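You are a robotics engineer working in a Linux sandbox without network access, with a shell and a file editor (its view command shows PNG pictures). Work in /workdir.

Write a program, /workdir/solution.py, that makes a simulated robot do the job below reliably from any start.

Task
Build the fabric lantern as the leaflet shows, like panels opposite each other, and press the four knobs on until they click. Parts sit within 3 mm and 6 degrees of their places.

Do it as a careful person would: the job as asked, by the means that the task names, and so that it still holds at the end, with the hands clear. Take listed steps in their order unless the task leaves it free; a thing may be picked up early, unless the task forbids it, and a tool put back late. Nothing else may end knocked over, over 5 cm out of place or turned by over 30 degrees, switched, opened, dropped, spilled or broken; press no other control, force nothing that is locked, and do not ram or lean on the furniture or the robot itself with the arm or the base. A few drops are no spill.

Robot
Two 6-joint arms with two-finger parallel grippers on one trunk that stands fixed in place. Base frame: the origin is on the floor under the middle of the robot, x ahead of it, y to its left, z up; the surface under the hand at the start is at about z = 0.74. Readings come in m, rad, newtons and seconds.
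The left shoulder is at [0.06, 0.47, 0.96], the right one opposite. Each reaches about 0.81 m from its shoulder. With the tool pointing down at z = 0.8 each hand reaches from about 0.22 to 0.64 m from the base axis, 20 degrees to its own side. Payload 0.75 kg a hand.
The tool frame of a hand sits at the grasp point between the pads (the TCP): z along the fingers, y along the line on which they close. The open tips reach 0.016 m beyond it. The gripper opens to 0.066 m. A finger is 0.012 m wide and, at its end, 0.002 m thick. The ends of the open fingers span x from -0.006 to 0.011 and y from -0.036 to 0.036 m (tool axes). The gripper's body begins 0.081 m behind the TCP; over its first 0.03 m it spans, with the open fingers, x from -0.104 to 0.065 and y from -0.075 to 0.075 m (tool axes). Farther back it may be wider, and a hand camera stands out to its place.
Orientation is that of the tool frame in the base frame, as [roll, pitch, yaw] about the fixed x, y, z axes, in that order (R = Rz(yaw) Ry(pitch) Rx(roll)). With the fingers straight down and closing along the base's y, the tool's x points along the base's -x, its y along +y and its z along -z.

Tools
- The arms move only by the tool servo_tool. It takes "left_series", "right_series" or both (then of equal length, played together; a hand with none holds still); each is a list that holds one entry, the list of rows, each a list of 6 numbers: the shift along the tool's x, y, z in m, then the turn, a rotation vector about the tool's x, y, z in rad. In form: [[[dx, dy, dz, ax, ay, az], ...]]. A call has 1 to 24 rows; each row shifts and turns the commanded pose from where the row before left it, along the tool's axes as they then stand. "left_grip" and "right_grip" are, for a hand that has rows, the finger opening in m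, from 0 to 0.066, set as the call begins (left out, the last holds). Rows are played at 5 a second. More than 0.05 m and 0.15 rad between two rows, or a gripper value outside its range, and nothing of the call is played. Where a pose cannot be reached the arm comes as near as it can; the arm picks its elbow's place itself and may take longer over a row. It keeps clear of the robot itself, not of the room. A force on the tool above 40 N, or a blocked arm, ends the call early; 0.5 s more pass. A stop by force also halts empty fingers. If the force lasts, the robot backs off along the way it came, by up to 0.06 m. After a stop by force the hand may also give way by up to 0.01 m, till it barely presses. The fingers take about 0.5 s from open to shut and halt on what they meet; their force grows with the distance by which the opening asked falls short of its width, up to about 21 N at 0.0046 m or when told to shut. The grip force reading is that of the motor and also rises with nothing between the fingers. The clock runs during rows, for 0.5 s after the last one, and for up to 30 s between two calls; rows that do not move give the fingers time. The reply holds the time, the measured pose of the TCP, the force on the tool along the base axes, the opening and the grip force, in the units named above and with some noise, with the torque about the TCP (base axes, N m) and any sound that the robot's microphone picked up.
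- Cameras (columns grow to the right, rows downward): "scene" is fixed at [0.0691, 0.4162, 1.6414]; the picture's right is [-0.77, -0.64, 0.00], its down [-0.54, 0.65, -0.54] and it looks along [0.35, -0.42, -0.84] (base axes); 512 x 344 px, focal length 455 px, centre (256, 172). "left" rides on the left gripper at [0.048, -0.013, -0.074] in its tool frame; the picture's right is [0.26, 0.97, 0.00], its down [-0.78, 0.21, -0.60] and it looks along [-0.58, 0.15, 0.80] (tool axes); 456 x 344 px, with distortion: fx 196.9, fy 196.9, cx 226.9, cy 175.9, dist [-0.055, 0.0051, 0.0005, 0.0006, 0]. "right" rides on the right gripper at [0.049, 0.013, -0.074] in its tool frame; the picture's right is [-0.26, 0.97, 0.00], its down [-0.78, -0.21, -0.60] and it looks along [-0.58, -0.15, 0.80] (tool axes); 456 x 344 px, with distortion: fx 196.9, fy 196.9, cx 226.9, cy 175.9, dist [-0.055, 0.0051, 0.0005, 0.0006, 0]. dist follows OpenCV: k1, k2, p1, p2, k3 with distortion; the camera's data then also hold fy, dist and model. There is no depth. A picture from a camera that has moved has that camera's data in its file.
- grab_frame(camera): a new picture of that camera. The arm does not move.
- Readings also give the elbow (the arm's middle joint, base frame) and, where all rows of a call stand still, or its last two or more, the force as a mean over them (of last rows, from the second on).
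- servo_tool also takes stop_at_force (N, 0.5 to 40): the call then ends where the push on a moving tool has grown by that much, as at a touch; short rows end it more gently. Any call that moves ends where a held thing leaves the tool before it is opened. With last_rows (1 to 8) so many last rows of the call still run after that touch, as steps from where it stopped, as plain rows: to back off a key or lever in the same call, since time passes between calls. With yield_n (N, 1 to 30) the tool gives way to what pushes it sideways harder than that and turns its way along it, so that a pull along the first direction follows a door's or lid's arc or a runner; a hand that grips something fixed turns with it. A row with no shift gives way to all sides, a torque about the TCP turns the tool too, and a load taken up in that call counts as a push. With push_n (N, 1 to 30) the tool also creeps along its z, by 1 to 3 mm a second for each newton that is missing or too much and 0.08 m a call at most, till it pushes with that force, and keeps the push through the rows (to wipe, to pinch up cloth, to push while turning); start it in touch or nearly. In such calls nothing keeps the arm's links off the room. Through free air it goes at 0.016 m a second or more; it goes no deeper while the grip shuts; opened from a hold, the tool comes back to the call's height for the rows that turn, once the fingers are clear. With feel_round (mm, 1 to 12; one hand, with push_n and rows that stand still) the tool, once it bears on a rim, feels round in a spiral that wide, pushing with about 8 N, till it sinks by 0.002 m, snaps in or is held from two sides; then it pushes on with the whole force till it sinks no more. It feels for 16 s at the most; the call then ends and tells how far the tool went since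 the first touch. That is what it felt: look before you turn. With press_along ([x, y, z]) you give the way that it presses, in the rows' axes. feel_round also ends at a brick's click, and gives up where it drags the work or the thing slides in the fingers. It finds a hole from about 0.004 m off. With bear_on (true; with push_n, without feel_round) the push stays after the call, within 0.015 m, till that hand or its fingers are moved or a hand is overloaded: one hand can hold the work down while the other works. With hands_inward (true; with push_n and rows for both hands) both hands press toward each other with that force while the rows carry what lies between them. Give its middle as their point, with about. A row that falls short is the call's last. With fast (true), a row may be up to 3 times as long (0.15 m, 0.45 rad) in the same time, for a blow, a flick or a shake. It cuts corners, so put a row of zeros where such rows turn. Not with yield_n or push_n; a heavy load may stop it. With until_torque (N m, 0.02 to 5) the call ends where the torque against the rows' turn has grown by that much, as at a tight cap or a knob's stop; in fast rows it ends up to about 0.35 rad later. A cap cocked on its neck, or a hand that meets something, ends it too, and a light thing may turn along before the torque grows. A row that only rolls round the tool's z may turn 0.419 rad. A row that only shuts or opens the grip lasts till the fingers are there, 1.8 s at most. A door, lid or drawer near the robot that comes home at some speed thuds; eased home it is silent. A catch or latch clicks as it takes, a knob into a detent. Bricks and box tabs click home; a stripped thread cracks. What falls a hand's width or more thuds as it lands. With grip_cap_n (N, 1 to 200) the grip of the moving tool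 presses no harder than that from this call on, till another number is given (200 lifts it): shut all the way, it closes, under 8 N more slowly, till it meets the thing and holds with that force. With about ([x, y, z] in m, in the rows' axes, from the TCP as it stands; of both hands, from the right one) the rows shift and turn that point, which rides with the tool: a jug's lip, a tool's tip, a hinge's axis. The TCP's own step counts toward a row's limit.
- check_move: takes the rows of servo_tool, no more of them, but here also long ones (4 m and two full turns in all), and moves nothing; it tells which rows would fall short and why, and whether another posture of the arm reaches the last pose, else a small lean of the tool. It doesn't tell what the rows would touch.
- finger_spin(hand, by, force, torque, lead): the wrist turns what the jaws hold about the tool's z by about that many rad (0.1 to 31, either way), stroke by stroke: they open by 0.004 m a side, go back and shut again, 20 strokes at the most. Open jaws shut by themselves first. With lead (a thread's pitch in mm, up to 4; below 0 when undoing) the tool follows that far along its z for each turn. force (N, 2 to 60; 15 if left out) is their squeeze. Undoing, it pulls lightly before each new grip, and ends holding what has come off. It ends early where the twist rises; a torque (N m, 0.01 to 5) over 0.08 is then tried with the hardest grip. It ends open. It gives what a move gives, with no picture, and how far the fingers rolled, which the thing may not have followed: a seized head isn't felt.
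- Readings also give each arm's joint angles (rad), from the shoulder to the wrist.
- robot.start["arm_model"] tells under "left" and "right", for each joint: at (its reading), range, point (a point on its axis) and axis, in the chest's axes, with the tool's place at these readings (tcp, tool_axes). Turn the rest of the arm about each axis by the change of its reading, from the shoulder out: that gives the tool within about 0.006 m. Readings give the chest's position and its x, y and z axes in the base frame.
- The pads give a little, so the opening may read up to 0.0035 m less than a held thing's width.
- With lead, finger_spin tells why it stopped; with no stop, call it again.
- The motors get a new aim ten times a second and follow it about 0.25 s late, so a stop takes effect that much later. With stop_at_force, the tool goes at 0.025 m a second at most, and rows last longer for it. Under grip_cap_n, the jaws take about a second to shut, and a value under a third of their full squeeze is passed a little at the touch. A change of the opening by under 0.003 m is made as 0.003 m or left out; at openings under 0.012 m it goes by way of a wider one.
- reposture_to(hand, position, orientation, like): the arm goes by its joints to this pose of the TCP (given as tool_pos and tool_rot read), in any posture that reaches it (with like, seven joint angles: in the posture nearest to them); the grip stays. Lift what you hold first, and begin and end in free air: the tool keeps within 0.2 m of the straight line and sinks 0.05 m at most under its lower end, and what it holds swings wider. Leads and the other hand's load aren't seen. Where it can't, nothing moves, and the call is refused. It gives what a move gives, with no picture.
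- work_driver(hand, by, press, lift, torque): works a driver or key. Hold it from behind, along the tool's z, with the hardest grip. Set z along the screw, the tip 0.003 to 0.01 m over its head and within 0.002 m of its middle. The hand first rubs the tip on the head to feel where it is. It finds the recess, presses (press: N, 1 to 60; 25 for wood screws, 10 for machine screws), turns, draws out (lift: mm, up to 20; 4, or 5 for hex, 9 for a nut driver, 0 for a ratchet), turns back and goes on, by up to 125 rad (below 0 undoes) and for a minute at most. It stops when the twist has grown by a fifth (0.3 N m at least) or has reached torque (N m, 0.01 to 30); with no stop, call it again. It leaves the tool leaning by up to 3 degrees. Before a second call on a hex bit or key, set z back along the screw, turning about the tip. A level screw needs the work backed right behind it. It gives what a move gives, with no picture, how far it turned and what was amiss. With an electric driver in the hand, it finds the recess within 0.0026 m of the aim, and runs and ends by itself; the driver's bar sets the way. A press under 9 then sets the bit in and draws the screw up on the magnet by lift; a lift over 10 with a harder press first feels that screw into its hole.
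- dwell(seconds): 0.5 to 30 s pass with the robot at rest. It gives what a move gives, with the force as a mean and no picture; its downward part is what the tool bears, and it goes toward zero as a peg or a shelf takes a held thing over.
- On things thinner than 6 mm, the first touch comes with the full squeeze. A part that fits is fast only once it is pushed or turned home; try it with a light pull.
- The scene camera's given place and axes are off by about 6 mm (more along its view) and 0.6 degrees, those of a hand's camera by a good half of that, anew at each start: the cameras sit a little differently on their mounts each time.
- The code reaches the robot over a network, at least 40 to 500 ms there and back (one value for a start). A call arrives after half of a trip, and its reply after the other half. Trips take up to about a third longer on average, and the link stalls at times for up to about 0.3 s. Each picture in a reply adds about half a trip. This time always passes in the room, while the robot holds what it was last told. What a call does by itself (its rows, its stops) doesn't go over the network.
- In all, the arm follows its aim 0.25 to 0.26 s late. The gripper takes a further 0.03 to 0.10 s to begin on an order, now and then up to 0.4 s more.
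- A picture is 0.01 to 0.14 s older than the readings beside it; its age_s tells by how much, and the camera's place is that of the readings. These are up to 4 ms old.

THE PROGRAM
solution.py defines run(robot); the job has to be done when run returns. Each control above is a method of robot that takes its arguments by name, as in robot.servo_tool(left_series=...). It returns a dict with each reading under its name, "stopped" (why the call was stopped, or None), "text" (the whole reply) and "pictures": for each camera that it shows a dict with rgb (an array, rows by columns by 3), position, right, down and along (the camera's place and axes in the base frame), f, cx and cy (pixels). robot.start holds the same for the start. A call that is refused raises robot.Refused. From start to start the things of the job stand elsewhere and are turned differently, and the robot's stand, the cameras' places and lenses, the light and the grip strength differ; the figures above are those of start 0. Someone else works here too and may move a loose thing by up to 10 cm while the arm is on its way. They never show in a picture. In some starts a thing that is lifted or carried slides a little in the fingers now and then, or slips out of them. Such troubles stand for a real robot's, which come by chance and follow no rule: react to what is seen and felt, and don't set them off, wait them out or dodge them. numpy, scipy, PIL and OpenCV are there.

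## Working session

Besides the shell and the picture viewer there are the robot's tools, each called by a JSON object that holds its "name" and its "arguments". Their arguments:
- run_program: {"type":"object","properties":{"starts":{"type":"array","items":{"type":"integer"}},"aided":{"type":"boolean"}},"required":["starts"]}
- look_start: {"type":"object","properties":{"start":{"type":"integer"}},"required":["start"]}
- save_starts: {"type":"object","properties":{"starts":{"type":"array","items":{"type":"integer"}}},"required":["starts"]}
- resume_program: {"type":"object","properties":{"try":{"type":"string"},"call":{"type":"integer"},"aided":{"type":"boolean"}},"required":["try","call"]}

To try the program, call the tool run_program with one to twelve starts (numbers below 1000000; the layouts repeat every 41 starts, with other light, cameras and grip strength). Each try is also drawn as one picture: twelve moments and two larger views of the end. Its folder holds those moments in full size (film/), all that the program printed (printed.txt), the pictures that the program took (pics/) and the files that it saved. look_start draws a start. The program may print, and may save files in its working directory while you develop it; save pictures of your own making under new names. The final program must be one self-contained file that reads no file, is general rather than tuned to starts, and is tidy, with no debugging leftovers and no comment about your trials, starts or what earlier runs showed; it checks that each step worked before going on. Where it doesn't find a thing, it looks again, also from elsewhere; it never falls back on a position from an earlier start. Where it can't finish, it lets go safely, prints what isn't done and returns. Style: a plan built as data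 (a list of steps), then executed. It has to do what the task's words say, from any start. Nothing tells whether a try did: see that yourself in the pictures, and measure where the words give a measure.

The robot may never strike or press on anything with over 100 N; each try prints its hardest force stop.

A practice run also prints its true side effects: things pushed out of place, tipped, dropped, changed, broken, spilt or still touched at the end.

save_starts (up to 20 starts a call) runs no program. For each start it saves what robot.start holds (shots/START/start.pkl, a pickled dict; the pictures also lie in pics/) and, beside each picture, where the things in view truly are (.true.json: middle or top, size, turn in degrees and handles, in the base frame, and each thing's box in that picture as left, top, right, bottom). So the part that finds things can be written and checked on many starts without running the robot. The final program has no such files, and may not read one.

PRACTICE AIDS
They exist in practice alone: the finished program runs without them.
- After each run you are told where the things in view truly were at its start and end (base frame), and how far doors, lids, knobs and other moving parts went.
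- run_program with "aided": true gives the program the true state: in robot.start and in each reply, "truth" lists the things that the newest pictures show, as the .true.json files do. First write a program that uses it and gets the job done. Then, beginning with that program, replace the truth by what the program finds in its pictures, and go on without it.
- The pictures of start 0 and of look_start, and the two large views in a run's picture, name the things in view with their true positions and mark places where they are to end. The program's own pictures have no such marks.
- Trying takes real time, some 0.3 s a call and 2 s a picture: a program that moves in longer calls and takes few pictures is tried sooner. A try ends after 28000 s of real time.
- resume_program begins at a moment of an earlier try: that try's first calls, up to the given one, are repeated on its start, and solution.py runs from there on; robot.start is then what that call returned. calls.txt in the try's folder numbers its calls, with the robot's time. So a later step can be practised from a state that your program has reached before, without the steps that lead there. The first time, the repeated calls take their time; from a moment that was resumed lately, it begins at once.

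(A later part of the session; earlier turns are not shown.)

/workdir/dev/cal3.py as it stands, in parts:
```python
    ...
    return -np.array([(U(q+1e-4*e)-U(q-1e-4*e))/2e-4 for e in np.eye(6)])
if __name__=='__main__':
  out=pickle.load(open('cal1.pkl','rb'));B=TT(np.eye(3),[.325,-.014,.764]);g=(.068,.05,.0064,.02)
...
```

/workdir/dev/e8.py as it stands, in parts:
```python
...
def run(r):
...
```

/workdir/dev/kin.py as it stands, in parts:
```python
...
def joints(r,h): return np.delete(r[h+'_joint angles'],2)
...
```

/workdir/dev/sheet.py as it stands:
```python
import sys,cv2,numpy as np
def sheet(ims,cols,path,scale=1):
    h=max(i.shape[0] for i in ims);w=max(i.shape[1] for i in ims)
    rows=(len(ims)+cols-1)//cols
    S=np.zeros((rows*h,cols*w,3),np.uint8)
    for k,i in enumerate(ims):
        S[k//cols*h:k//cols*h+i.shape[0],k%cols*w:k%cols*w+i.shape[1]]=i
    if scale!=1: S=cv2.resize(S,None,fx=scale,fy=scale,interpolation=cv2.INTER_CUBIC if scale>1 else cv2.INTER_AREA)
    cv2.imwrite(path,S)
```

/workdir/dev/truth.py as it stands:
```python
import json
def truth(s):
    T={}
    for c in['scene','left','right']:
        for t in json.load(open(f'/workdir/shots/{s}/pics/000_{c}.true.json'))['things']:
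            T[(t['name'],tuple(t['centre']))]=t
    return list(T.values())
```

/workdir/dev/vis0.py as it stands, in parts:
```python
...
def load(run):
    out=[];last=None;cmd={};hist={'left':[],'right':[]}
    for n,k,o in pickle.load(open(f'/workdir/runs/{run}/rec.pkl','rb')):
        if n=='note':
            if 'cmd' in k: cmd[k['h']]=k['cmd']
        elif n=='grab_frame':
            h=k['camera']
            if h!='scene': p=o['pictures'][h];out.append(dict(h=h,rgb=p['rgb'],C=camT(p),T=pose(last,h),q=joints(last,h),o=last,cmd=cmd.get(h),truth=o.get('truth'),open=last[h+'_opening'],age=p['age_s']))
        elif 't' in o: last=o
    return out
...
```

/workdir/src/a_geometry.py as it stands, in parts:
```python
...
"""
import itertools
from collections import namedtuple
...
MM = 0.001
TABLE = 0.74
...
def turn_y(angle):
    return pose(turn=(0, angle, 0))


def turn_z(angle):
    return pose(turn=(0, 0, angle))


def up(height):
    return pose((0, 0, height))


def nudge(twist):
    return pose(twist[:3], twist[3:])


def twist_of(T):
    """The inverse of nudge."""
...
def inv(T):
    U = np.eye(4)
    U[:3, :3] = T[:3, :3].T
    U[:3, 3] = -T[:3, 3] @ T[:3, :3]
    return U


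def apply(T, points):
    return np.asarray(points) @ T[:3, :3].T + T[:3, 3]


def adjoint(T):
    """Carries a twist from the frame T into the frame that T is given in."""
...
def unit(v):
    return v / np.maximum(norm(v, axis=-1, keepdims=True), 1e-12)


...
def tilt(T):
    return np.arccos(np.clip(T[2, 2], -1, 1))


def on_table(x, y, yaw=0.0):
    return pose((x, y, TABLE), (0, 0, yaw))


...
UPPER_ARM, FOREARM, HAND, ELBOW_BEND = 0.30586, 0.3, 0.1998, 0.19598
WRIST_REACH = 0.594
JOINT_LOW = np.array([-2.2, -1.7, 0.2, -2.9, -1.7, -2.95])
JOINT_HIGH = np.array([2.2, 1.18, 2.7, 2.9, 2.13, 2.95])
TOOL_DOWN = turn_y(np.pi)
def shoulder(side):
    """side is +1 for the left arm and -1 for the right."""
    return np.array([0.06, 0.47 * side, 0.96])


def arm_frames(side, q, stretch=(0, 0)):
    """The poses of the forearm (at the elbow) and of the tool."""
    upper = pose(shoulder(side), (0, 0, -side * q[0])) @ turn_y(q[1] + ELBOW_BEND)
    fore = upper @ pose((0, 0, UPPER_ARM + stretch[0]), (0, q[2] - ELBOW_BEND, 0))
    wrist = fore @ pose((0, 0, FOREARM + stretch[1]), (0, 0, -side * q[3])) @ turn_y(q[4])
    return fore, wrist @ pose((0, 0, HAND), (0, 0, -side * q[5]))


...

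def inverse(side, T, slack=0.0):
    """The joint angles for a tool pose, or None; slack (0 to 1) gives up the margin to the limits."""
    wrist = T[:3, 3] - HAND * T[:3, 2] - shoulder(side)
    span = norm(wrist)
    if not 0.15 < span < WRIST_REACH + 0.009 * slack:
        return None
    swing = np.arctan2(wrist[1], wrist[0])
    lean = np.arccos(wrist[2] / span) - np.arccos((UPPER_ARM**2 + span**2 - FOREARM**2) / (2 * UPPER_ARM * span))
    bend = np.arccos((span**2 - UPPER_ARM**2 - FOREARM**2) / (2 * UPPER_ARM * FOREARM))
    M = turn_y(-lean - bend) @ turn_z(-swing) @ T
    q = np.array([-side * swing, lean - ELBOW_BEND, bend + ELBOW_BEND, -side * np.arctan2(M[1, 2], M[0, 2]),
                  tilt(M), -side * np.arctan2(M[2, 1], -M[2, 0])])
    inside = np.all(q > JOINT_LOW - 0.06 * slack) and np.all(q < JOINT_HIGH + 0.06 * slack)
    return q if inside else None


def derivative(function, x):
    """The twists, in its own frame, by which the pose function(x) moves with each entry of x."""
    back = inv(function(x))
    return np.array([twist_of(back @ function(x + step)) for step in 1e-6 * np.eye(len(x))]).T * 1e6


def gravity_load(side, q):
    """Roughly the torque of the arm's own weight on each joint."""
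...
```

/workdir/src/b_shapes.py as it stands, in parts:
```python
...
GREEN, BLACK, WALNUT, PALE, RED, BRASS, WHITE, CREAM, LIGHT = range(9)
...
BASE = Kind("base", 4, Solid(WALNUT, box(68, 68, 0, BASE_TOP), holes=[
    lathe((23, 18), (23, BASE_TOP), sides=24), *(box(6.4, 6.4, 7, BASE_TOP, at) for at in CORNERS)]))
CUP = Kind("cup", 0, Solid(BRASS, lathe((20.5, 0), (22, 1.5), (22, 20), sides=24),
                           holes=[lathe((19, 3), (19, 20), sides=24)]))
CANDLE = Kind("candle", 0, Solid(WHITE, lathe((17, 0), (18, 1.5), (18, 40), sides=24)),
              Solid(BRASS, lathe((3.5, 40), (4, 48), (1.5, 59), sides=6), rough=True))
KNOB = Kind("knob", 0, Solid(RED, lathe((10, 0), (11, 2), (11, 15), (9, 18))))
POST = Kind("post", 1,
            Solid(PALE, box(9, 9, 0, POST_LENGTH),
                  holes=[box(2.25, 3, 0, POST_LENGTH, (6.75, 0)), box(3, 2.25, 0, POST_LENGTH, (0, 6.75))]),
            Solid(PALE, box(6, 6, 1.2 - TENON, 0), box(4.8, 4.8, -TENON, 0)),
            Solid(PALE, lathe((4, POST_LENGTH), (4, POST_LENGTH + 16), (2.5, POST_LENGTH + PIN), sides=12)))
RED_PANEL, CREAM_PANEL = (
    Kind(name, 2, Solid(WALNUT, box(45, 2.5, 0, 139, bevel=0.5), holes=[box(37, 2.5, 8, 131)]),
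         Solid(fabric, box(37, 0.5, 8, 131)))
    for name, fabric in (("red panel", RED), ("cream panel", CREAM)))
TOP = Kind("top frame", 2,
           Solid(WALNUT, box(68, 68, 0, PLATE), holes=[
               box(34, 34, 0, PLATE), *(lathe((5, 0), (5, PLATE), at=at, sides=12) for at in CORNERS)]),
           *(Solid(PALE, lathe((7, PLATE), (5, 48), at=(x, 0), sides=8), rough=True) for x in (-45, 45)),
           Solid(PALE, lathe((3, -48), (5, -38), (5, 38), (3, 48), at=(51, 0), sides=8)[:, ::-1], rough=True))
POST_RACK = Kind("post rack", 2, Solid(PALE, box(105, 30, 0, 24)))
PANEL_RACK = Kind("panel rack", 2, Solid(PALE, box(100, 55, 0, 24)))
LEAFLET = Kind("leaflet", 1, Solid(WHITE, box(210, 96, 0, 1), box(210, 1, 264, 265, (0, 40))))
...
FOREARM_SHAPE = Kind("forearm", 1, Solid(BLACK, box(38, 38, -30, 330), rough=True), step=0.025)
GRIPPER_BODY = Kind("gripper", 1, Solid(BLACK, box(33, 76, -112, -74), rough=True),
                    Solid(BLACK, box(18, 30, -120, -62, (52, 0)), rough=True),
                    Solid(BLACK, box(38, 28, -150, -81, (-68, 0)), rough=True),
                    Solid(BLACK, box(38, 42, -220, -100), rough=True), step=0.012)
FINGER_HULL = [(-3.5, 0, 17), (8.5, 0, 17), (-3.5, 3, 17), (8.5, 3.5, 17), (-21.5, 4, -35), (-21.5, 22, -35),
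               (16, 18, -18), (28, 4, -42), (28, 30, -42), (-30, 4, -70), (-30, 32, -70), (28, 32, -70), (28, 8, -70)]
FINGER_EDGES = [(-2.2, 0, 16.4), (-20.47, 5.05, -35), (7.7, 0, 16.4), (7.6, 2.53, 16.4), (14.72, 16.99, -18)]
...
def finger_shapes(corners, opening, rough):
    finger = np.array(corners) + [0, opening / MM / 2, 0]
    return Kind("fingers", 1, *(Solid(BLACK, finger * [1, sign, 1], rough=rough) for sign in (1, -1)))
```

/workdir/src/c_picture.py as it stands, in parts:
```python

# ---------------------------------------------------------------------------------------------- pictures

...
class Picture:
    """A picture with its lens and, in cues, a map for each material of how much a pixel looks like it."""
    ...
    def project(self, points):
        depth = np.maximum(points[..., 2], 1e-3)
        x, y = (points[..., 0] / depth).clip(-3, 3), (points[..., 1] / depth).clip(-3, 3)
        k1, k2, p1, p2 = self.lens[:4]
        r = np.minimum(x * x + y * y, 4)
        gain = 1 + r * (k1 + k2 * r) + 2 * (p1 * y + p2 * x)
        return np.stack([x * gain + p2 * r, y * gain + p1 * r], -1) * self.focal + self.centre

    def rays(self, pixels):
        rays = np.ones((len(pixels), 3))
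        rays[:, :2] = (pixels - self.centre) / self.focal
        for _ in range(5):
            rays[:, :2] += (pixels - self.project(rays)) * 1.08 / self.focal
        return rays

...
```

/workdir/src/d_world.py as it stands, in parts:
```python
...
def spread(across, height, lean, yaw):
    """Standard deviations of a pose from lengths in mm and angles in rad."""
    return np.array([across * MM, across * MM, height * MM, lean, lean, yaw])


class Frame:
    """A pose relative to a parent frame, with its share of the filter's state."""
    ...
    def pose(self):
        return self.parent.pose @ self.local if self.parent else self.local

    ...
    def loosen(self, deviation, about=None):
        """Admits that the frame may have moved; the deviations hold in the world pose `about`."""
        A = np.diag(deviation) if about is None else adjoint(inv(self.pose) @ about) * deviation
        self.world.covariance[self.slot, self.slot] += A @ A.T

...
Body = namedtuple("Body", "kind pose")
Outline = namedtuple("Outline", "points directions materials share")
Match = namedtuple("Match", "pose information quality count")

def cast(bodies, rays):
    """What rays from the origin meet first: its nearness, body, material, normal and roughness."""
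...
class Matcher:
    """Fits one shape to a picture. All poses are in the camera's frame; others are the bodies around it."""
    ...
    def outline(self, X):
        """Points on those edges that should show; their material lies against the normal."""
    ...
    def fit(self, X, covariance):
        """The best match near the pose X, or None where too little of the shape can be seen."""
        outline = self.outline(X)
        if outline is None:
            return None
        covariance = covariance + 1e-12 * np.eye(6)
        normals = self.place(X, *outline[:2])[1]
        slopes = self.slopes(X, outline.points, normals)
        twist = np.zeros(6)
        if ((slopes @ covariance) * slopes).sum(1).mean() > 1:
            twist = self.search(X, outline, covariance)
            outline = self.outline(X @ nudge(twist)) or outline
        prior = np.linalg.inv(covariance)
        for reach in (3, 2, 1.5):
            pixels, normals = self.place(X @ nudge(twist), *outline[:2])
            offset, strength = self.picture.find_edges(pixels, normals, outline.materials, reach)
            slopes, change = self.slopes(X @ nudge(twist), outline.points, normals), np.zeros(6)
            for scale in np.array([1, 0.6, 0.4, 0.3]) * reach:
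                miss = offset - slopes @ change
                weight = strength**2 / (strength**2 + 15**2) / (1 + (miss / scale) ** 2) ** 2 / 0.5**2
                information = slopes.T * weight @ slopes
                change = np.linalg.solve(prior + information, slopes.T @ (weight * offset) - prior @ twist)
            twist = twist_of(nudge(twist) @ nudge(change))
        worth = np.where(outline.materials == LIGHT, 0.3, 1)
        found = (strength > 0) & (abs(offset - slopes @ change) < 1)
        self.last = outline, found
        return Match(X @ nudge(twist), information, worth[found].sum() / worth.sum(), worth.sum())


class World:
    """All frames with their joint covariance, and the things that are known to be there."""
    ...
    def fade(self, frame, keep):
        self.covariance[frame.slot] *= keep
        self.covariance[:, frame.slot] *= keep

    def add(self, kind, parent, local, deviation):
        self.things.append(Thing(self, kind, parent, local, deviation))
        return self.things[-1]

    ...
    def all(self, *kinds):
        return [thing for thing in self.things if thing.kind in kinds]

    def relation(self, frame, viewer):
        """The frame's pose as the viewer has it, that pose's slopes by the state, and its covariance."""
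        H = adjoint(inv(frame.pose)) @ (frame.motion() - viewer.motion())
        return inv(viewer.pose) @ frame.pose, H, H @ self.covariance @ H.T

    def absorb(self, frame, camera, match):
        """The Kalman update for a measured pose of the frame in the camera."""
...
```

```bash
cd /workdir; python - <<'E'
import re
s=open('src/a_geometry.py').read()
a=s.index('def inverse(');b=s.index('def derivative')
s=s[:a]+'''def inverse(side, T, stretch=(0, 0)):
    """The joint angles for a tool pose; the elbow is straight where the pose is too far away."""
    upper, fore = UPPER_ARM + stretch[0], FOREARM + stretch[1]
    wrist = T[:3, 3] - HAND * T[:3, 2] - shoulder(side)
    span = np.clip(norm(wrist), 0.05, upper + fore - 1e-6)
    swing = np.arctan2(wrist[1], wrist[0])
    lean = np.arccos(unit(wrist)[2]) - np.arccos((upper**2 + span**2 - fore**2) / (2 * upper * span))
    bend = np.arccos((span**2 - upper**2 - fore**2) / (2 * upper * fore))
    M = turn_y(-lean - bend) @ turn_z(-swing) @ T
    return np.array([-side * swing, lean - ELBOW_BEND, bend + ELBOW_BEND, -side * np.arctan2(M[1, 2], M[0, 2]),
                     tilt(M), -side * np.arctan2(M[2, 1], -M[2, 0])])


def within_limits(q):
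    return np.all(q > JOINT_LOW) and np.all(q < JOINT_HIGH)


'''+s[b:]
s=s.replace("WRIST_REACH = 0.594\n","").replace("[-2.2, -1.7, 0.2, -2.9, -1.7, -2.95]","[-1.2, -1.2, 0.6, -1.9, 0.2, -2.95]").replace("[2.2, 1.18, 2.7, 2.9, 2.13, 2.95]","[1.7, 1.18, 2.6, 1.9, 2.13, 2.95]")
open('src/a_geometry.py','w').write(s)
s=open('src/d_world.py').read()
s=s.replace('"pose information quality count"','"pose information quality count share"').replace("worth.sum(), worth.sum())","worth.sum(), worth.sum(), outline.share)")
s+='''    def matcher(self, arm, picture, kind, leave_out=None, riders=()):
        back = inv(arm.camera.pose)
        bodies = [Body(thing.kind, thing.pose) for thing in self.things if thing is not leave_out]
        bodies += arm.bodies()[:1] + arm.other.bodies()
        return Matcher(picture, back[:3, 2], kind, [Body(k, back @ T) for k, T in bodies], riders)

    def track(self, arm, picture, thing):
        """Measures a known thing anew, or counts a miss where it should show and does not."""
        X, _, S = self.relation(thing, arm.camera)
        matcher = self.matcher(arm, picture, thing.kind, thing)
        match = matcher.fit(X, S)
        if match is None or match.count < 10:
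            return
        if match.quality < 0.7:
            play = spread(6, 6, 0.08, 0.08) if thing.parent else spread(8, 0, 0, 0.08)
            play[5] *= thing.kind.folds > 0
            A = adjoint(pose(thing.kind.middle)) * play
            wider = matcher.fit(X, S + A @ A.T)
            if wider.quality > max(0.7, match.quality + 0.2) and wider.share > 0.3:
                thing.loosen(play, thing.pose @ pose(thing.kind.middle))
                match = wider
        thing.match = match
        if match.quality > 0.55 + 0.25 * (match.share < 0.3):
            self.absorb(thing, arm.camera, match)
            thing.seen, thing.sightings, thing.misses = self.looks, thing.sightings + 1, 0
        elif match.share > 0.5 and match.quality < 0.4:
            thing.misses += 1

    def observe(self, arm, picture):
        self.looks += 1
        if arm.opening > 15 * MM:
            X, _, S = self.relation(arm.hand, arm.camera)
            match = Matcher(picture, np.zeros(3), finger_shapes(FINGER_EDGES, arm.opening, False), []).fit(X, S)
            arm.hand.match = match
            if match and match.quality > 0.4:
                arm.finger_looks += 1
                self.absorb(arm.hand, arm.camera, match._replace(information=match.information / arm.finger_looks))
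        eye = arm.camera.pose[:3, 3]
        for thing in sorted(self.things, key=lambda t: norm(t.middle - eye) / t.kind.radius):
            self.track(arm, picture, thing)

'''
open('src/d_world.py','w').write(s)
E
cat > src/e_arm.py <<'E'

# -------------------------------------------------------------------------------------------------- arms

WANDER = spread(0.35, 0.35, 0.0015, 0.0015)


class Linkage(Frame):
    """An arm's joints. Its state: the offsets of the joints and of the mount, flex under load, link lengths."""

    def __init__(self, world, side):
        deviation = [*[0.022] * 6, *spread(5, 5, 0.008, 0), 0, 0.0015, 0.003, 0.02, 0.02, 0, 1.5 * MM, 1.5 * MM]
        super().__init__(world, None, np.eye(4), deviation)
        self.side, self.q, self.errors, self.slopes = side, np.zeros(6), np.zeros(len(deviation)), None

    def mount(self, errors):
        return pose(shoulder(self.side)) @ nudge(errors[6:12]) @ pose(-shoulder(self.side))

    def offsets(self, q, errors):
        return errors[:6] + errors[12:18] * gravity_load(self.side, q)

    def frames(self, q, errors):
        return self.mount(errors) @ arm_frames(self.side, q + self.offsets(q, errors), errors[18:])

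    def solve(self, T):
        q = inverse(self.side, inv(self.mount(self.errors)) @ T, self.errors[18:])
        return q - self.offsets(q - self.errors[:6], self.errors)

    def move(self, q):
        self.q, self.slopes = q, None
        self.correct(0)

    def correct(self, change):
        self.errors += change
        self.local = self.frames(self.q, self.errors)[1]

    def own_motion(self):
        if self.slopes is None:
            self.slopes = derivative(lambda errors: self.frames(self.q, errors)[1], self.errors)
        return self.slopes


class Arm:
    """One arm. Joint angles q are as the motors read them; poses are where the hand truly is."""

    def __init__(self, robot, world, name):
        self.robot, self.world, self.name, self.side = robot, world, name, 1 if name == "left" else -1
        self.links = Linkage(world, self.side)
        self.flange = Frame(world, self.links, np.eye(4), spread(1, 1.5, 0.004, 0))
        self.hand = Frame(world, self.flange, np.eye(4), WANDER)
        self.read(robot.start)
        self.mounts = [inv(self.reading) @ self.camera_reading(robot.start["pictures"][name])]
        self.camera = Frame(world, self.hand, self.mounts[0], spread(3, 4, 0.005, 0.005))
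        self.table_colour, self.finger_looks = np.array([135, 152, 130]), 0
        world.arms.append(self)

    @property
    def other(self):
        return next(arm for arm in self.world.arms if arm is not self)

    @property
    def q(self):
        return self.links.q

    def bodies(self, q=None, opening=None):
        """Fingers, gripper and forearm."""
        fore, tool = self.links.frames(self.q if q is None else q, self.links.errors)
        hand = tool @ self.flange.local @ self.hand.local
        fingers = finger_hull(round((self.opening if opening is None else opening) / MM))
        return [Body(fingers, hand), Body(GRIPPER_BODY, hand), Body(FOREARM_SHAPE, fore)]

    @staticmethod
    def camera_reading(data):
        axes = np.array([data["right"], data["down"], data["along"]]).T
        return pose(data["position"], Rotation.from_matrix(axes).as_rotvec())

    def read(self, reply):
        turn = Rotation.from_euler("xyz", reply[self.name + "_tool_rot"]).as_rotvec()
        self.reading = pose(reply[self.name + "_tool_pos"], turn)
        self.opening = reply[self.name + "_opening"]
        self.arrive(self.reading)

    def arrive(self, reading):
        """Takes over a reading. What the arm's model does not explain is forgotten as the arm moves on."""
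        q = inverse(self.side, reading)
        keep = 0.95 * np.exp(-norm(q - self.q) / 0.5)
        self.links.move(q)
        self.hand.local = nudge(keep * twist_of(self.hand.local))
        self.world.fade(self.hand, keep)
        self.hand.loosen(WANDER * np.sqrt(1 - keep**2), self.hand.pose @ up(-0.1))

    def see(self, data):
        reading = self.camera_reading(data)
        self.mounts.append(inv(self.reading) @ reading)
        self.arrive(reading @ inv(np.mean(self.mounts, 0)))
        picture = Picture(data, self.table_colour)
        self.table_colour = picture.table_colour
        self.world.observe(self, picture)
        return picture

E
cat >> src/b_shapes.py <<'E'

@functools.lru_cache(maxsize=None)
def finger_hull(opening_mm):
    return finger_shapes(FINGER_HULL, max(opening_mm, 0) * MM, True)

E
sed -i 's/^import itertools/import functools\nimport itertools/' src/a_geometry.py
cat > dev/tools.py <<'E'
# dev helpers, exec'd after the sources
import pickle,sys,time,glob,os
sys.path.insert(0,'/workdir/dev')
np.set_printoptions(suppress=True,linewidth=200,precision=2)
def NAMES(): return {'lantern base':BASE,'brass candle cup':CUP,'battery candle':CANDLE,'grooved post':POST,'red lantern panel':RED_PANEL,'cream lantern panel':CREAM_PANEL,'lantern top frame':TOP,'red knob':KNOB,'post block':POST_RACK,'panel block':PANEL_RACK,'leaflet':LEAFLET}
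def from_truth(w,T):
    N=NAMES();g=lambda *k:[t for t in T if N[t['name']] in k]
    for t in g(BASE,CUP,CANDLE,TOP,KNOB):
        k=N[t['name']];w.add(k,None,on_table(*t['centre'][:2],np.radians(t['yaw'])),spread(.4,.1,.001,.008*(k.folds>0)))
    for t in g(LEAFLET): w.leaflet=Body(LEAFLET,on_table(*t['centre'][:2],np.radians(t['yaw'])))
    for rk,ks in((POST_RACK,(POST,)),(PANEL_RACK,(RED_PANEL,CREAM_PANEL))):
        ts=sorted(g(*ks),key=lambda t:-t['centre'][1]);c=np.array([t['centre'][:2] for t in ts])
        if len(c)<2: continue
        d=c[-1]-c[0];r=w.add(rk,None,on_table(*(g(rk)[0]['centre'][:2] if g(rk) else c.mean(0)),np.arctan2(d[1],d[0])),spread(1.5,.1,.001,.008))
        for t in ts:
            k=N[t['name']];P=on_table(*t['centre'][:2],np.radians(t['yaw']))@up(.024 if k is POST else .006)
            x=w.add(k,r,inv(r.pose)@P,spread(1,.3,.004,.02))
            if k is not POST: x.loosen([0,0,0,.05,0,0],P@up(.07))
_fit=Matcher.fit;FITS=[]
def fit(s,X,S):
    m=_fit(s,X,S)
    if m: o,f=s.last;FITS.append((s.kind,m,o,f,s.picture.project(apply(m.pose,o.points))))
    return m
Matcher.fit=fit
def overlay(rgb,fits,s=2,text=True):
    im=cv2.resize((255*(rgb[...,::-1]/255.)**.75).astype('u1'),None,fx=s,fy=s,interpolation=cv2.INTER_CUBIC)
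    for k,m,o,f,px in fits:
        for u,ok,mat in zip(px,f,o.materials):
            cv2.circle(im,tuple(int(round(x)) for x in((u+.5)*s-.5)),1 if s>1.9 else 0,((255,255,0) if mat==LIGHT else (0,255,0)) if ok else (255,0,255),-1)
        if text: cv2.putText(im,'%s %.2f'%(k.name[:5],m.quality),tuple(int(x) for x in px.mean(0)*s),0,.45,(0,255,255))
    return im
class Stub:
    def __init__(s,start): s.start=start
E
cat > dev/ld.py <<'E'
import glob
for _f in sorted(glob.glob('/workdir/src/*.py'))+['/workdir/dev/tools.py']: exec(compile(open(_f).read(),_f,'exec'))
from sheet import sheet
from truth import truth
E
cat > dev/t1.py <<'E'
exec(open('/workdir/dev/ld.py').read())
def replay(run,verbose=True):
    L=pickle.load(open(f'/workdir/runs/{run}/rec.pkl','rb'));w=World();r=Stub(L[0][2]);A={h:Arm(r,w,h) for h in('left','right')}
    from_truth(w,truth(int(run.split('start')[1])%41));out=[]
    for n,k,o in L:
        if n=='note': continue
        if 't' in o:
            for a in A.values(): a.read(o)
        for h,d in (o.get('pictures') or {}).items():
            if h=='scene': continue
            FITS.clear();t=time.time();p=A[h].see(d)
            out.append(dict(rgb=d['rgb'],data=d,fits=list(FITS),bodies=w.matcher(A[h],p,None).others,cam=A[h].camera.pose,ok=[t.seen==w.looks for t in w.things]))
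            if verbose: print(len(out)-1,h,'%.2fs'%(time.time()-t),' '.join('%s:%.2f'%(f[0].name[:4],f[1].quality) for f in FITS))
    return w,out
if __name__=='__main__':
    w,out=replay(sys.argv[1])
    for a in w.arms: print(a.links.errors*1e3,twist_of(a.flange.local)*1e3)
    sheet([overlay(out[int(i)]['rgb'],out[int(i)]['fits']) for i in sys.argv[2:]],2,'/workdir/v/a.png')
E
python dev/t1.py 011_start19 0 1 8 19
```

```text
0 right 0.28s fing:0.64 base:0.95 pane:0.92 top :0.63 top :0.57 red :0.51 red :0.61 crea:0.79 red :0.45 red :0.33 cand:0.97 cup:0.55 cup:0.52 knob:0.67 knob:0.72 knob:0.45 knob:0.90 knob:0.67 knob:0.80
1 left 0.22s fing:0.65 top :0.60 top :0.59 post:0.91 base:0.63 base:0.65 post:0.85 post:0.88 post:0.75 post:0.69 post:0.69 pane:1.00 cand:0.77 knob:0.94 knob:0.89 knob:0.83
2 left 0.12s fing:0.66 top :0.82 post:0.85 post:0.63 post:0.58 post:0.70 post:0.70 knob:0.89
3 right 0.18s fing:0.61 pane:0.94 red :0.58 red :0.58 crea:0.33 crea:0.32 crea:0.51 crea:0.62 red :0.64 red :0.68 cup:0.70
4 left 0.21s fing:0.66 top :0.37 top :0.45 base:0.65 base:0.64 pane:0.74 red :0.85 crea:0.25 red :0.33 knob:0.74 cand:0.56 cand:0.55 knob:0.42 knob:0.50 knob:0.46 knob:0.58
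5 left 0.14s fing:0.66 top :0.64 top :0.65 post:0.83 post:0.97 post:0.95 post:0.96 post:0.87 knob:0.54 knob:0.43
6 left 0.12s fing:0.54 top :0.66 top :0.68 base:0.00 knob:0.48 knob:0.48 cup:0.80
7 left 0.16s fing:0.57 top :0.43 top :0.56 base:0.59 base:0.59 knob:0.32 knob:0.50 cand:0.56 knob:0.58 knob:0.54 knob:0.58 knob:0.58 knob:0.56 knob:0.56
8 left 0.10s fing:0.66 post:0.79 post:0.72 post:0.85 post:1.00 post:0.99 top :0.29 knob:0.67
9 left 0.07s fing:0.66 post:0.33 post:0.85 post:1.00
10 left 0.15s fing:0.64 post:0.55 post:0.57 post:0.89 post:0.92 post:0.99 post:0.95 top :0.75 base:0.70 base:0.72 pane:0.76 red :0.77 cand:0.95 knob:0.75 knob:1.00
11 left 0.17s fing:0.63 post:0.55 post:0.71 post:0.67 post:0.69 post:0.89 post:0.98 post:1.00 top :0.67 top :0.65 base:0.64 base:0.65 pane:0.84 red :0.75 cand:0.93 knob:0.85 knob:0.89
12 left 0.13s fing:0.66 top :0.70 top :0.72 post:0.94 post:0.77 post:0.83 post:0.93 post:0.93 base:0.51 base:0.54 pane:0.85 knob:0.67 knob:0.67 knob:0.95
13 left 0.12s fing:0.63 top :0.75 post:0.97 post:0.94 post:0.94 post:0.88 post:0.88 base:0.53 base:0.52 pane:1.00 red :0.60 red :0.66 cup:0.62 knob:0.83 knob:0.67 knob:0.72 knob:1.00
14 right 0.12s fing:0.65 base:0.74 pane:0.50 cup:0.70 top :0.60 top :0.57 post:0.87 cand:0.73 post:0.81 knob:0.36 knob:0.92 knob:0.31 knob:1.00
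15 right 0.10s fing:0.52 base:0.12 base:0.43 cup:0.84 cand:0.57 cand:0.92 knob:0.39 knob:0.56
16 right 0.11s fing:0.57 pane:0.41 pane:0.49 red :0.82 crea:0.68 crea:0.53 red :0.57 red :0.67 crea:0.50 crea:0.30 cup:0.94 cand:0.71
17 right 0.11s fing:0.56 pane:0.92 base:0.54 base:0.55 top :0.59 top :0.51 post:1.00 cup:0.98 cand:0.63 cand:0.64 knob:1.00 knob:0.86
18 right 0.10s fing:0.61 crea:0.76 pane:0.92 red :0.72 crea:0.73
19 right 0.13s fing:0.59 crea:0.88 pane:0.98 red :0.88 crea:0.92 red :0.98 post:0.93 top :0.78 post:0.54 post:0.57 knob:0.70 knob:0.44
20 right 0.12s fing:0.66 red :0.65 red :0.70 pane:1.00 crea:0.67 crea:0.68
21 right 0.11s fing:0.61 pane:1.00 red :0.85 crea:0.57 crea:0.72 crea:0.74 red :0.62 red :0.74
22 right 0.16s fing:0.59 pane:0.97 red :0.74 crea:0.49 crea:0.82 crea:0.86 red :0.85 base:0.90 post:0.87 top :0.78 post:0.63 post:0.75 cand:0.78 knob:0.50 knob:0.55 knob:0.27 knob:0.55
23 right 0.10s fing:0.62 crea:0.80 pane:0.94 red :0.66 red :0.67 crea:0.77
24 right 0.11s fing:0.66 pane:0.94 crea:0.69 crea:0.75 red :0.86 red :0.82 crea:0.78 base:0.51 base:0.50 knob:0.55 knob:0.65
25 right 0.14s fing:0.66 pane:1.00 crea:0.93 red :0.90 crea:0.91 red :0.97 base:0.84 post:0.89 top :0.83 post:0.58 post:0.61 knob:0.52 knob:0.57 knob:0.50 knob:0.60 knob:0.69 knob:0.82
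26 right 0.07s fing:0.66 pane:0.97 red :0.73 crea:0.86 red :0.87 crea:0.94 cand:1.00
27 right 0.13s fing:0.63 base:1.00 pane:0.59 pane:0.63 top :0.61 top :0.49 post:0.76 post:0.88 post:0.92 post:0.93 cand:0.66 cand:0.67 knob:0.46 knob:0.58 knob:0.58 knob:0.54
28 right 0.12s fing:0.60 base:1.00 top :0.66 top :0.51 knob:0.42 knob:0.54 knob:0.62 knob:0.54 knob:0.54 knob:0.58
29 right 0.11s fing:0.57 base:0.63 base:0.63 pane:0.70 red :0.89 knob:0.00
30 right 0.18s fing:0.61 base:0.64 base:0.74 pane:0.18 pane:0.26 top :0.56 top :0.59 post:0.81 post:0.93 cand:0.35 cand:0.82 post:0.89 knob:0.46 knob:0.58 knob:0.68 knob:0.63
31 right 0.13s fing:0.66 pane:0.94 base:1.00 red :0.72 crea:0.81 red :0.75 crea:0.77 top :0.92 post:0.91 post:0.57 cand:0.96 knob:0.61 knob:0.56 knob:0.53 knob:0.58
32 right 0.13s fing:0.62 base:1.00 pane:1.00 red :0.79 crea:0.74 top :0.87 post:1.00 post:0.74 post:0.89 post:0.65 post:0.88 knob:0.72 knob:0.56 knob:0.67 knob:0.61 knob:0.61 knob:0.68 knob:0.68
[ 13.97  -4.89   1.67 -47.57 -47.64  10.7   -9.33  -1.94   0.07   2.05   5.7    0.     0.    -0.07  -1.05   2.43   4.39   0.    -0.38  -0.33] [ 0.58  0.52 -0.37  0.74  0.63  0.  ]
[ 18.15   0.67   0.9  -58.45 -32.79 -33.91  -6.91   2.71   2.88  -7.44   1.21   0.     0.     0.11  -0.61   0.98   0.69   0.     0.44   0.82] [ 0.89  0.14 -0.06  1.57 -0.82 -0.  ]
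```

View /workdir/v/a.png

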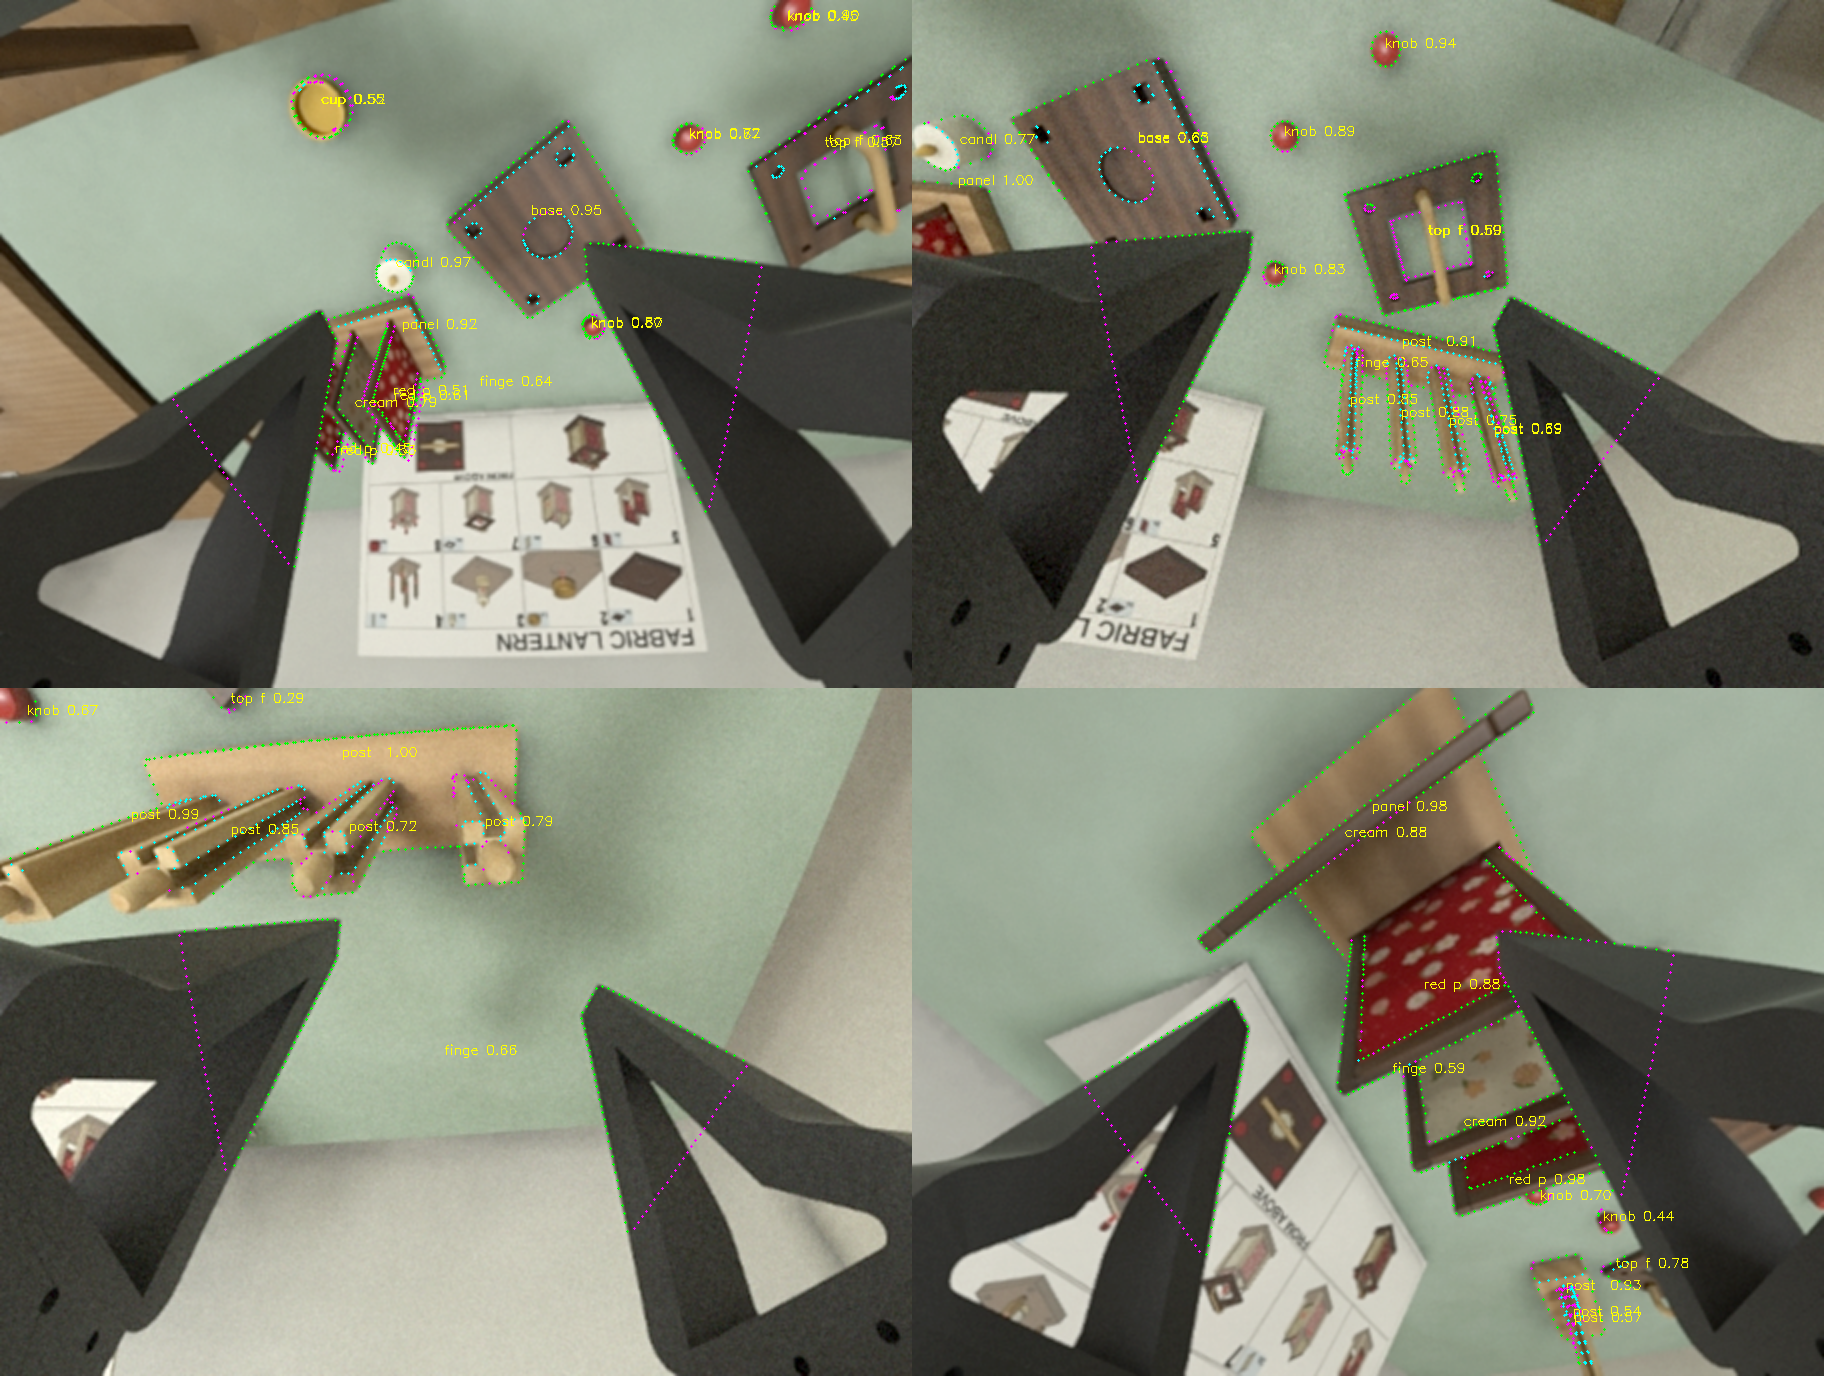

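```bash
cd /workdir
cat > dev/collect.py <<'E'
from t1 import *
V=[]
for run in['011_start19','011_start2','011_start10','011_start24']:
    for o in replay(run,False)[1]: o['run']=run;V.append(o)
for s in range(43):
    o=pickle.load(open(f'/workdir/shots/{s}/start.pkl','rb'));w=World();A={h:Arm(Stub(o),w,h) for h in('left','right')};from_truth(w,truth(s))
    for h in A:
        d=o['pictures'][h];A[h].see(d);FITS.clear();p=A[h].see(d)
        V.append(dict(run=s,rgb=d['rgb'],data=d,fits=list(FITS),bodies=w.matcher(A[h],p,None).others,cam=A[h].camera.pose,ok=[t.seen==w.looks for t in w.things]))
    print(s,[(a.links.errors[:6]*1e3).round() for a in A.values()],sum(t.seen>0 for t in w.things),len(w.things))
pickle.dump(V,open('/tmp/views.pkl','wb'))
E
cat > dev/colour.py <<'E'
from t1 import *
V=pickle.load(open('/tmp/views.pkl','rb'));F={m:[] for m in range(8)};rng=np.random.default_rng(0);rays=None
for v in V:
    p=Picture(v['data'],np.array([135,152,130]))
    if rays is None: px=np.mgrid[0:344:2,0:456:2].reshape(2,-1).T[:,::-1].astype(float);rays=p.rays(px)
    near,own,mat,nor,rough=cast(v['bodies'],rays);ok=np.array(v['ok']+[True]+[False]*9)
    d=rays@v['cam'][:3,:3].T;P=v['cam'][:3,3]+d*((TABLE-v['cam'][2,3])/d[:,2])[:,None]
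    good=np.where(own<0,(P[:,0]>.22)&(P[:,0]<.58)&(abs(P[:,1])<.42)&(d[:,2]<0),ok[own]&(~rough|(mat==BLACK)))
    lab=np.where(good,mat,99).reshape(172,228).astype('u1');k=np.ones((3,3),'u1');lab[cv2.erode(lab,k)!=cv2.dilate(lab,k)]=99
    f=p.features[::2,::2]
    for m in F:
        x=f[lab==m]
        if m==BLACK: x=x[(x[:,2]<-.6)&(x[:,0]<.25)]
        if len(x): F[m].append(x[rng.permutation(len(x))[:150]])
F={m:np.vstack(x) for m,x in F.items()};pickle.dump(F,open('/tmp/colours.pkl','wb'))
NM='GREEN BLACK WALNUT PALE RED BRASS WHITE CREAM'.split();G=[]
def dens(x,mu,C):
    d=x-mu;m=(d@np.linalg.inv(C)*d).sum(1);return (1+m/7)**-5/np.sqrt(np.linalg.det(C)),m
for m,x in F.items():
    K={GREEN:2,WALNUT:2,PALE:2,RED:2,BRASS:2}.get(m,1)
    if m==RED: x=x[x[:,0]>.36]
    key=x[:,{RED:0,BRASS:1}.get(m,2)];R=np.array([(np.argsort(np.argsort(key))*K//len(x))==k for k in range(K)],float);U=np.ones_like(R)
    for it in range(25):
        P=[]
        for k in range(K):
            w=R[k]*U[k];mu=w@x/w.sum();C=(x-mu).T*w@(x-mu)/R[k].sum()+np.diag([.008,.008,.05])**2;P.append((mu,C))
        D,M=np.array([dens(x,*a) for a in P]).transpose(1,0,2);R=D/D.sum(0);U=10/(7+M)
    for mu,C in P:
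        s=np.sqrt(np.diag(C));c=C/np.outer(s,s);G.append((m,mu,C))
        print('    (%s, (%.3f, %.3f, %.2f), (%.3f, %.3f, %.2f), (%.2f, %.2f, %.2f)),'%(NM[m],*mu,*s,c[0,1],c[0,2],c[1,2]))
for m,x in F.items():
    O=np.zeros((8,len(x)))
    for k,mu,C in G: O[k]+=dens(x,mu,C)[0]
    print('#',NM[m],len(x),(O/O.sum(0)).mean(1))
E
cd dev; time python collect.py | tail -12; time python colour.py | tee /tmp/col.txt
```

```text
31 [array([  9.,  -2.,  -3.,  -9., -14.,  -8.]), array([ 2.,  1., -5., 15.,  1., 16.])] 15 18
32 [array([  8.,   0.,   3.,  -5.,   7., -29.]), array([-12.,   4.,   1., -24.,   5.,  61.])] 14 18
33 [array([-17.,   1.,   2.,  -0.,  13.,  39.]), array([  9.,   8.,   1., -44.,  13., -13.])] 15 18
34 [array([-18., -15.,   6.,  91., -14.,  31.]), array([ -0.,  -3.,   7.,  16.,  15., -35.])] 12 18
35 [array([ 30.,  -4.,   2.,   7., -13., -71.]), array([ 0., -2., -3., 20., -7.,  7.])] 13 18
36 [array([ -1.,  -3.,   2.,  25., -11.,  -0.]), array([-14.,  -0.,  -3.,  10.,   2.,  34.])] 14 17
37 [array([ 22., -13.,  -2.,  20., -34., -53.]), array([ 8.,  1., -3., -8.,  5.,  1.])] 15 18
38 [array([  6.,   5.,   2., -45.,   9.,   7.]), array([ 0., -2.,  3.,  6.,  3.,  3.])] 15 18
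39 [array([ 10.,   3.,   4., -13.,  11., -36.]), array([ 12.,  -4.,   0.,  27.,   0., -45.])] 14 18
40 [array([  7.,  -1.,   2.,  -7.,   8., -30.]), array([  4.,  -5.,   2.,  41.,  -2., -17.])] 12 18
41 [array([-10.,  -6.,   1.,  38.,  -7.,   6.]), array([-13.,  -0.,   1., -39., -11.,  31.])] 15 18
42 [array([  0.,  -4.,  -3.,  -5., -18.,  41.]), array([-2., -0.,  2., -8.,  6., 16.])] 14 18
    (GREEN, (0.001, 0.013, -0.19), (0.020, 0.022, 0.19), (0.24, -0.12, -0.47)),
    (GREEN, (0.002, -0.010, 0.05), (0.011, 0.016, 0.10), (-0.31, 0.21, -0.53)),
    (BLACK, (0.114, -0.037, -1.40), (0.030, 0.039, 0.22), (-0.14, -0.20, -0.24)),
    (WALNUT, (0.315, 0.082, -0.94), (0.058, 0.064, 0.29), (0.49, -0.27, -0.70)),
    (WALNUT, (0.305, 0.021, -0.57), (0.049, 0.056, 0.20), (0.91, -0.56, -0.62)),
    (PALE, (0.330, 0.298, -0.57), (0.032, 0.053, 0.24), (0.40, -0.47, -0.57)),
    (PALE, (0.348, 0.226, -0.26), (0.022, 0.030, 0.21), (0.37, -0.55, -0.12)),
    (RED, (0.925, -0.007, -0.68), (0.184, 0.069, 0.35), (0.30, -0.37, -0.86)),
    (RED, (1.449, 0.019, -1.50), (0.366, 0.101, 0.33), (-0.62, -0.74, 0.24)),
    (BRASS, (0.360, 0.763, -0.39), (0.050, 0.100, 0.28), (0.89, -0.80, -0.73)),
    (BRASS, (0.435, 1.164, -1.05), (0.155, 0.384, 0.37), (0.89, -0.78, -0.75)),
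    (WHITE, (0.124, 0.011, 0.13), (0.017, 0.049, 0.31), (-0.46, 0.46, -0.92)),
    (CREAM, (0.251, 0.152, -0.58), (0.050, 0.049, 0.24), (0.74, -0.63, -0.67)),
# GREEN 31650 [0.97 0.01 0.   0.01 0.   0.   0.01 0.  ]
# BLACK 32700 [0.01 0.97 0.02 0.   0.   0.   0.   0.  ]
# WALNUT 26086 [0.   0.01 0.96 0.01 0.   0.   0.   0.02]
# PALE 28389 [0.   0.   0.01 0.94 0.   0.   0.   0.04]
# RED 16334 [0.   0.   0.02 0.   0.98 0.   0.   0.  ]
# BRASS 7764 [0.   0.   0.   0.   0.   0.99 0.   0.  ]
# WHITE 7245 [0.   0.   0.   0.   0.   0.   0.97 0.03]
# CREAM 6223 [0.   0.   0.03 0.09 0.01 0.02 0.01 0.85]
real	0m46.926s
user	1m31.951s
sys	0m0.489s

real	0m9.992s
user	0m19.009s
sys	0m0.152s
```

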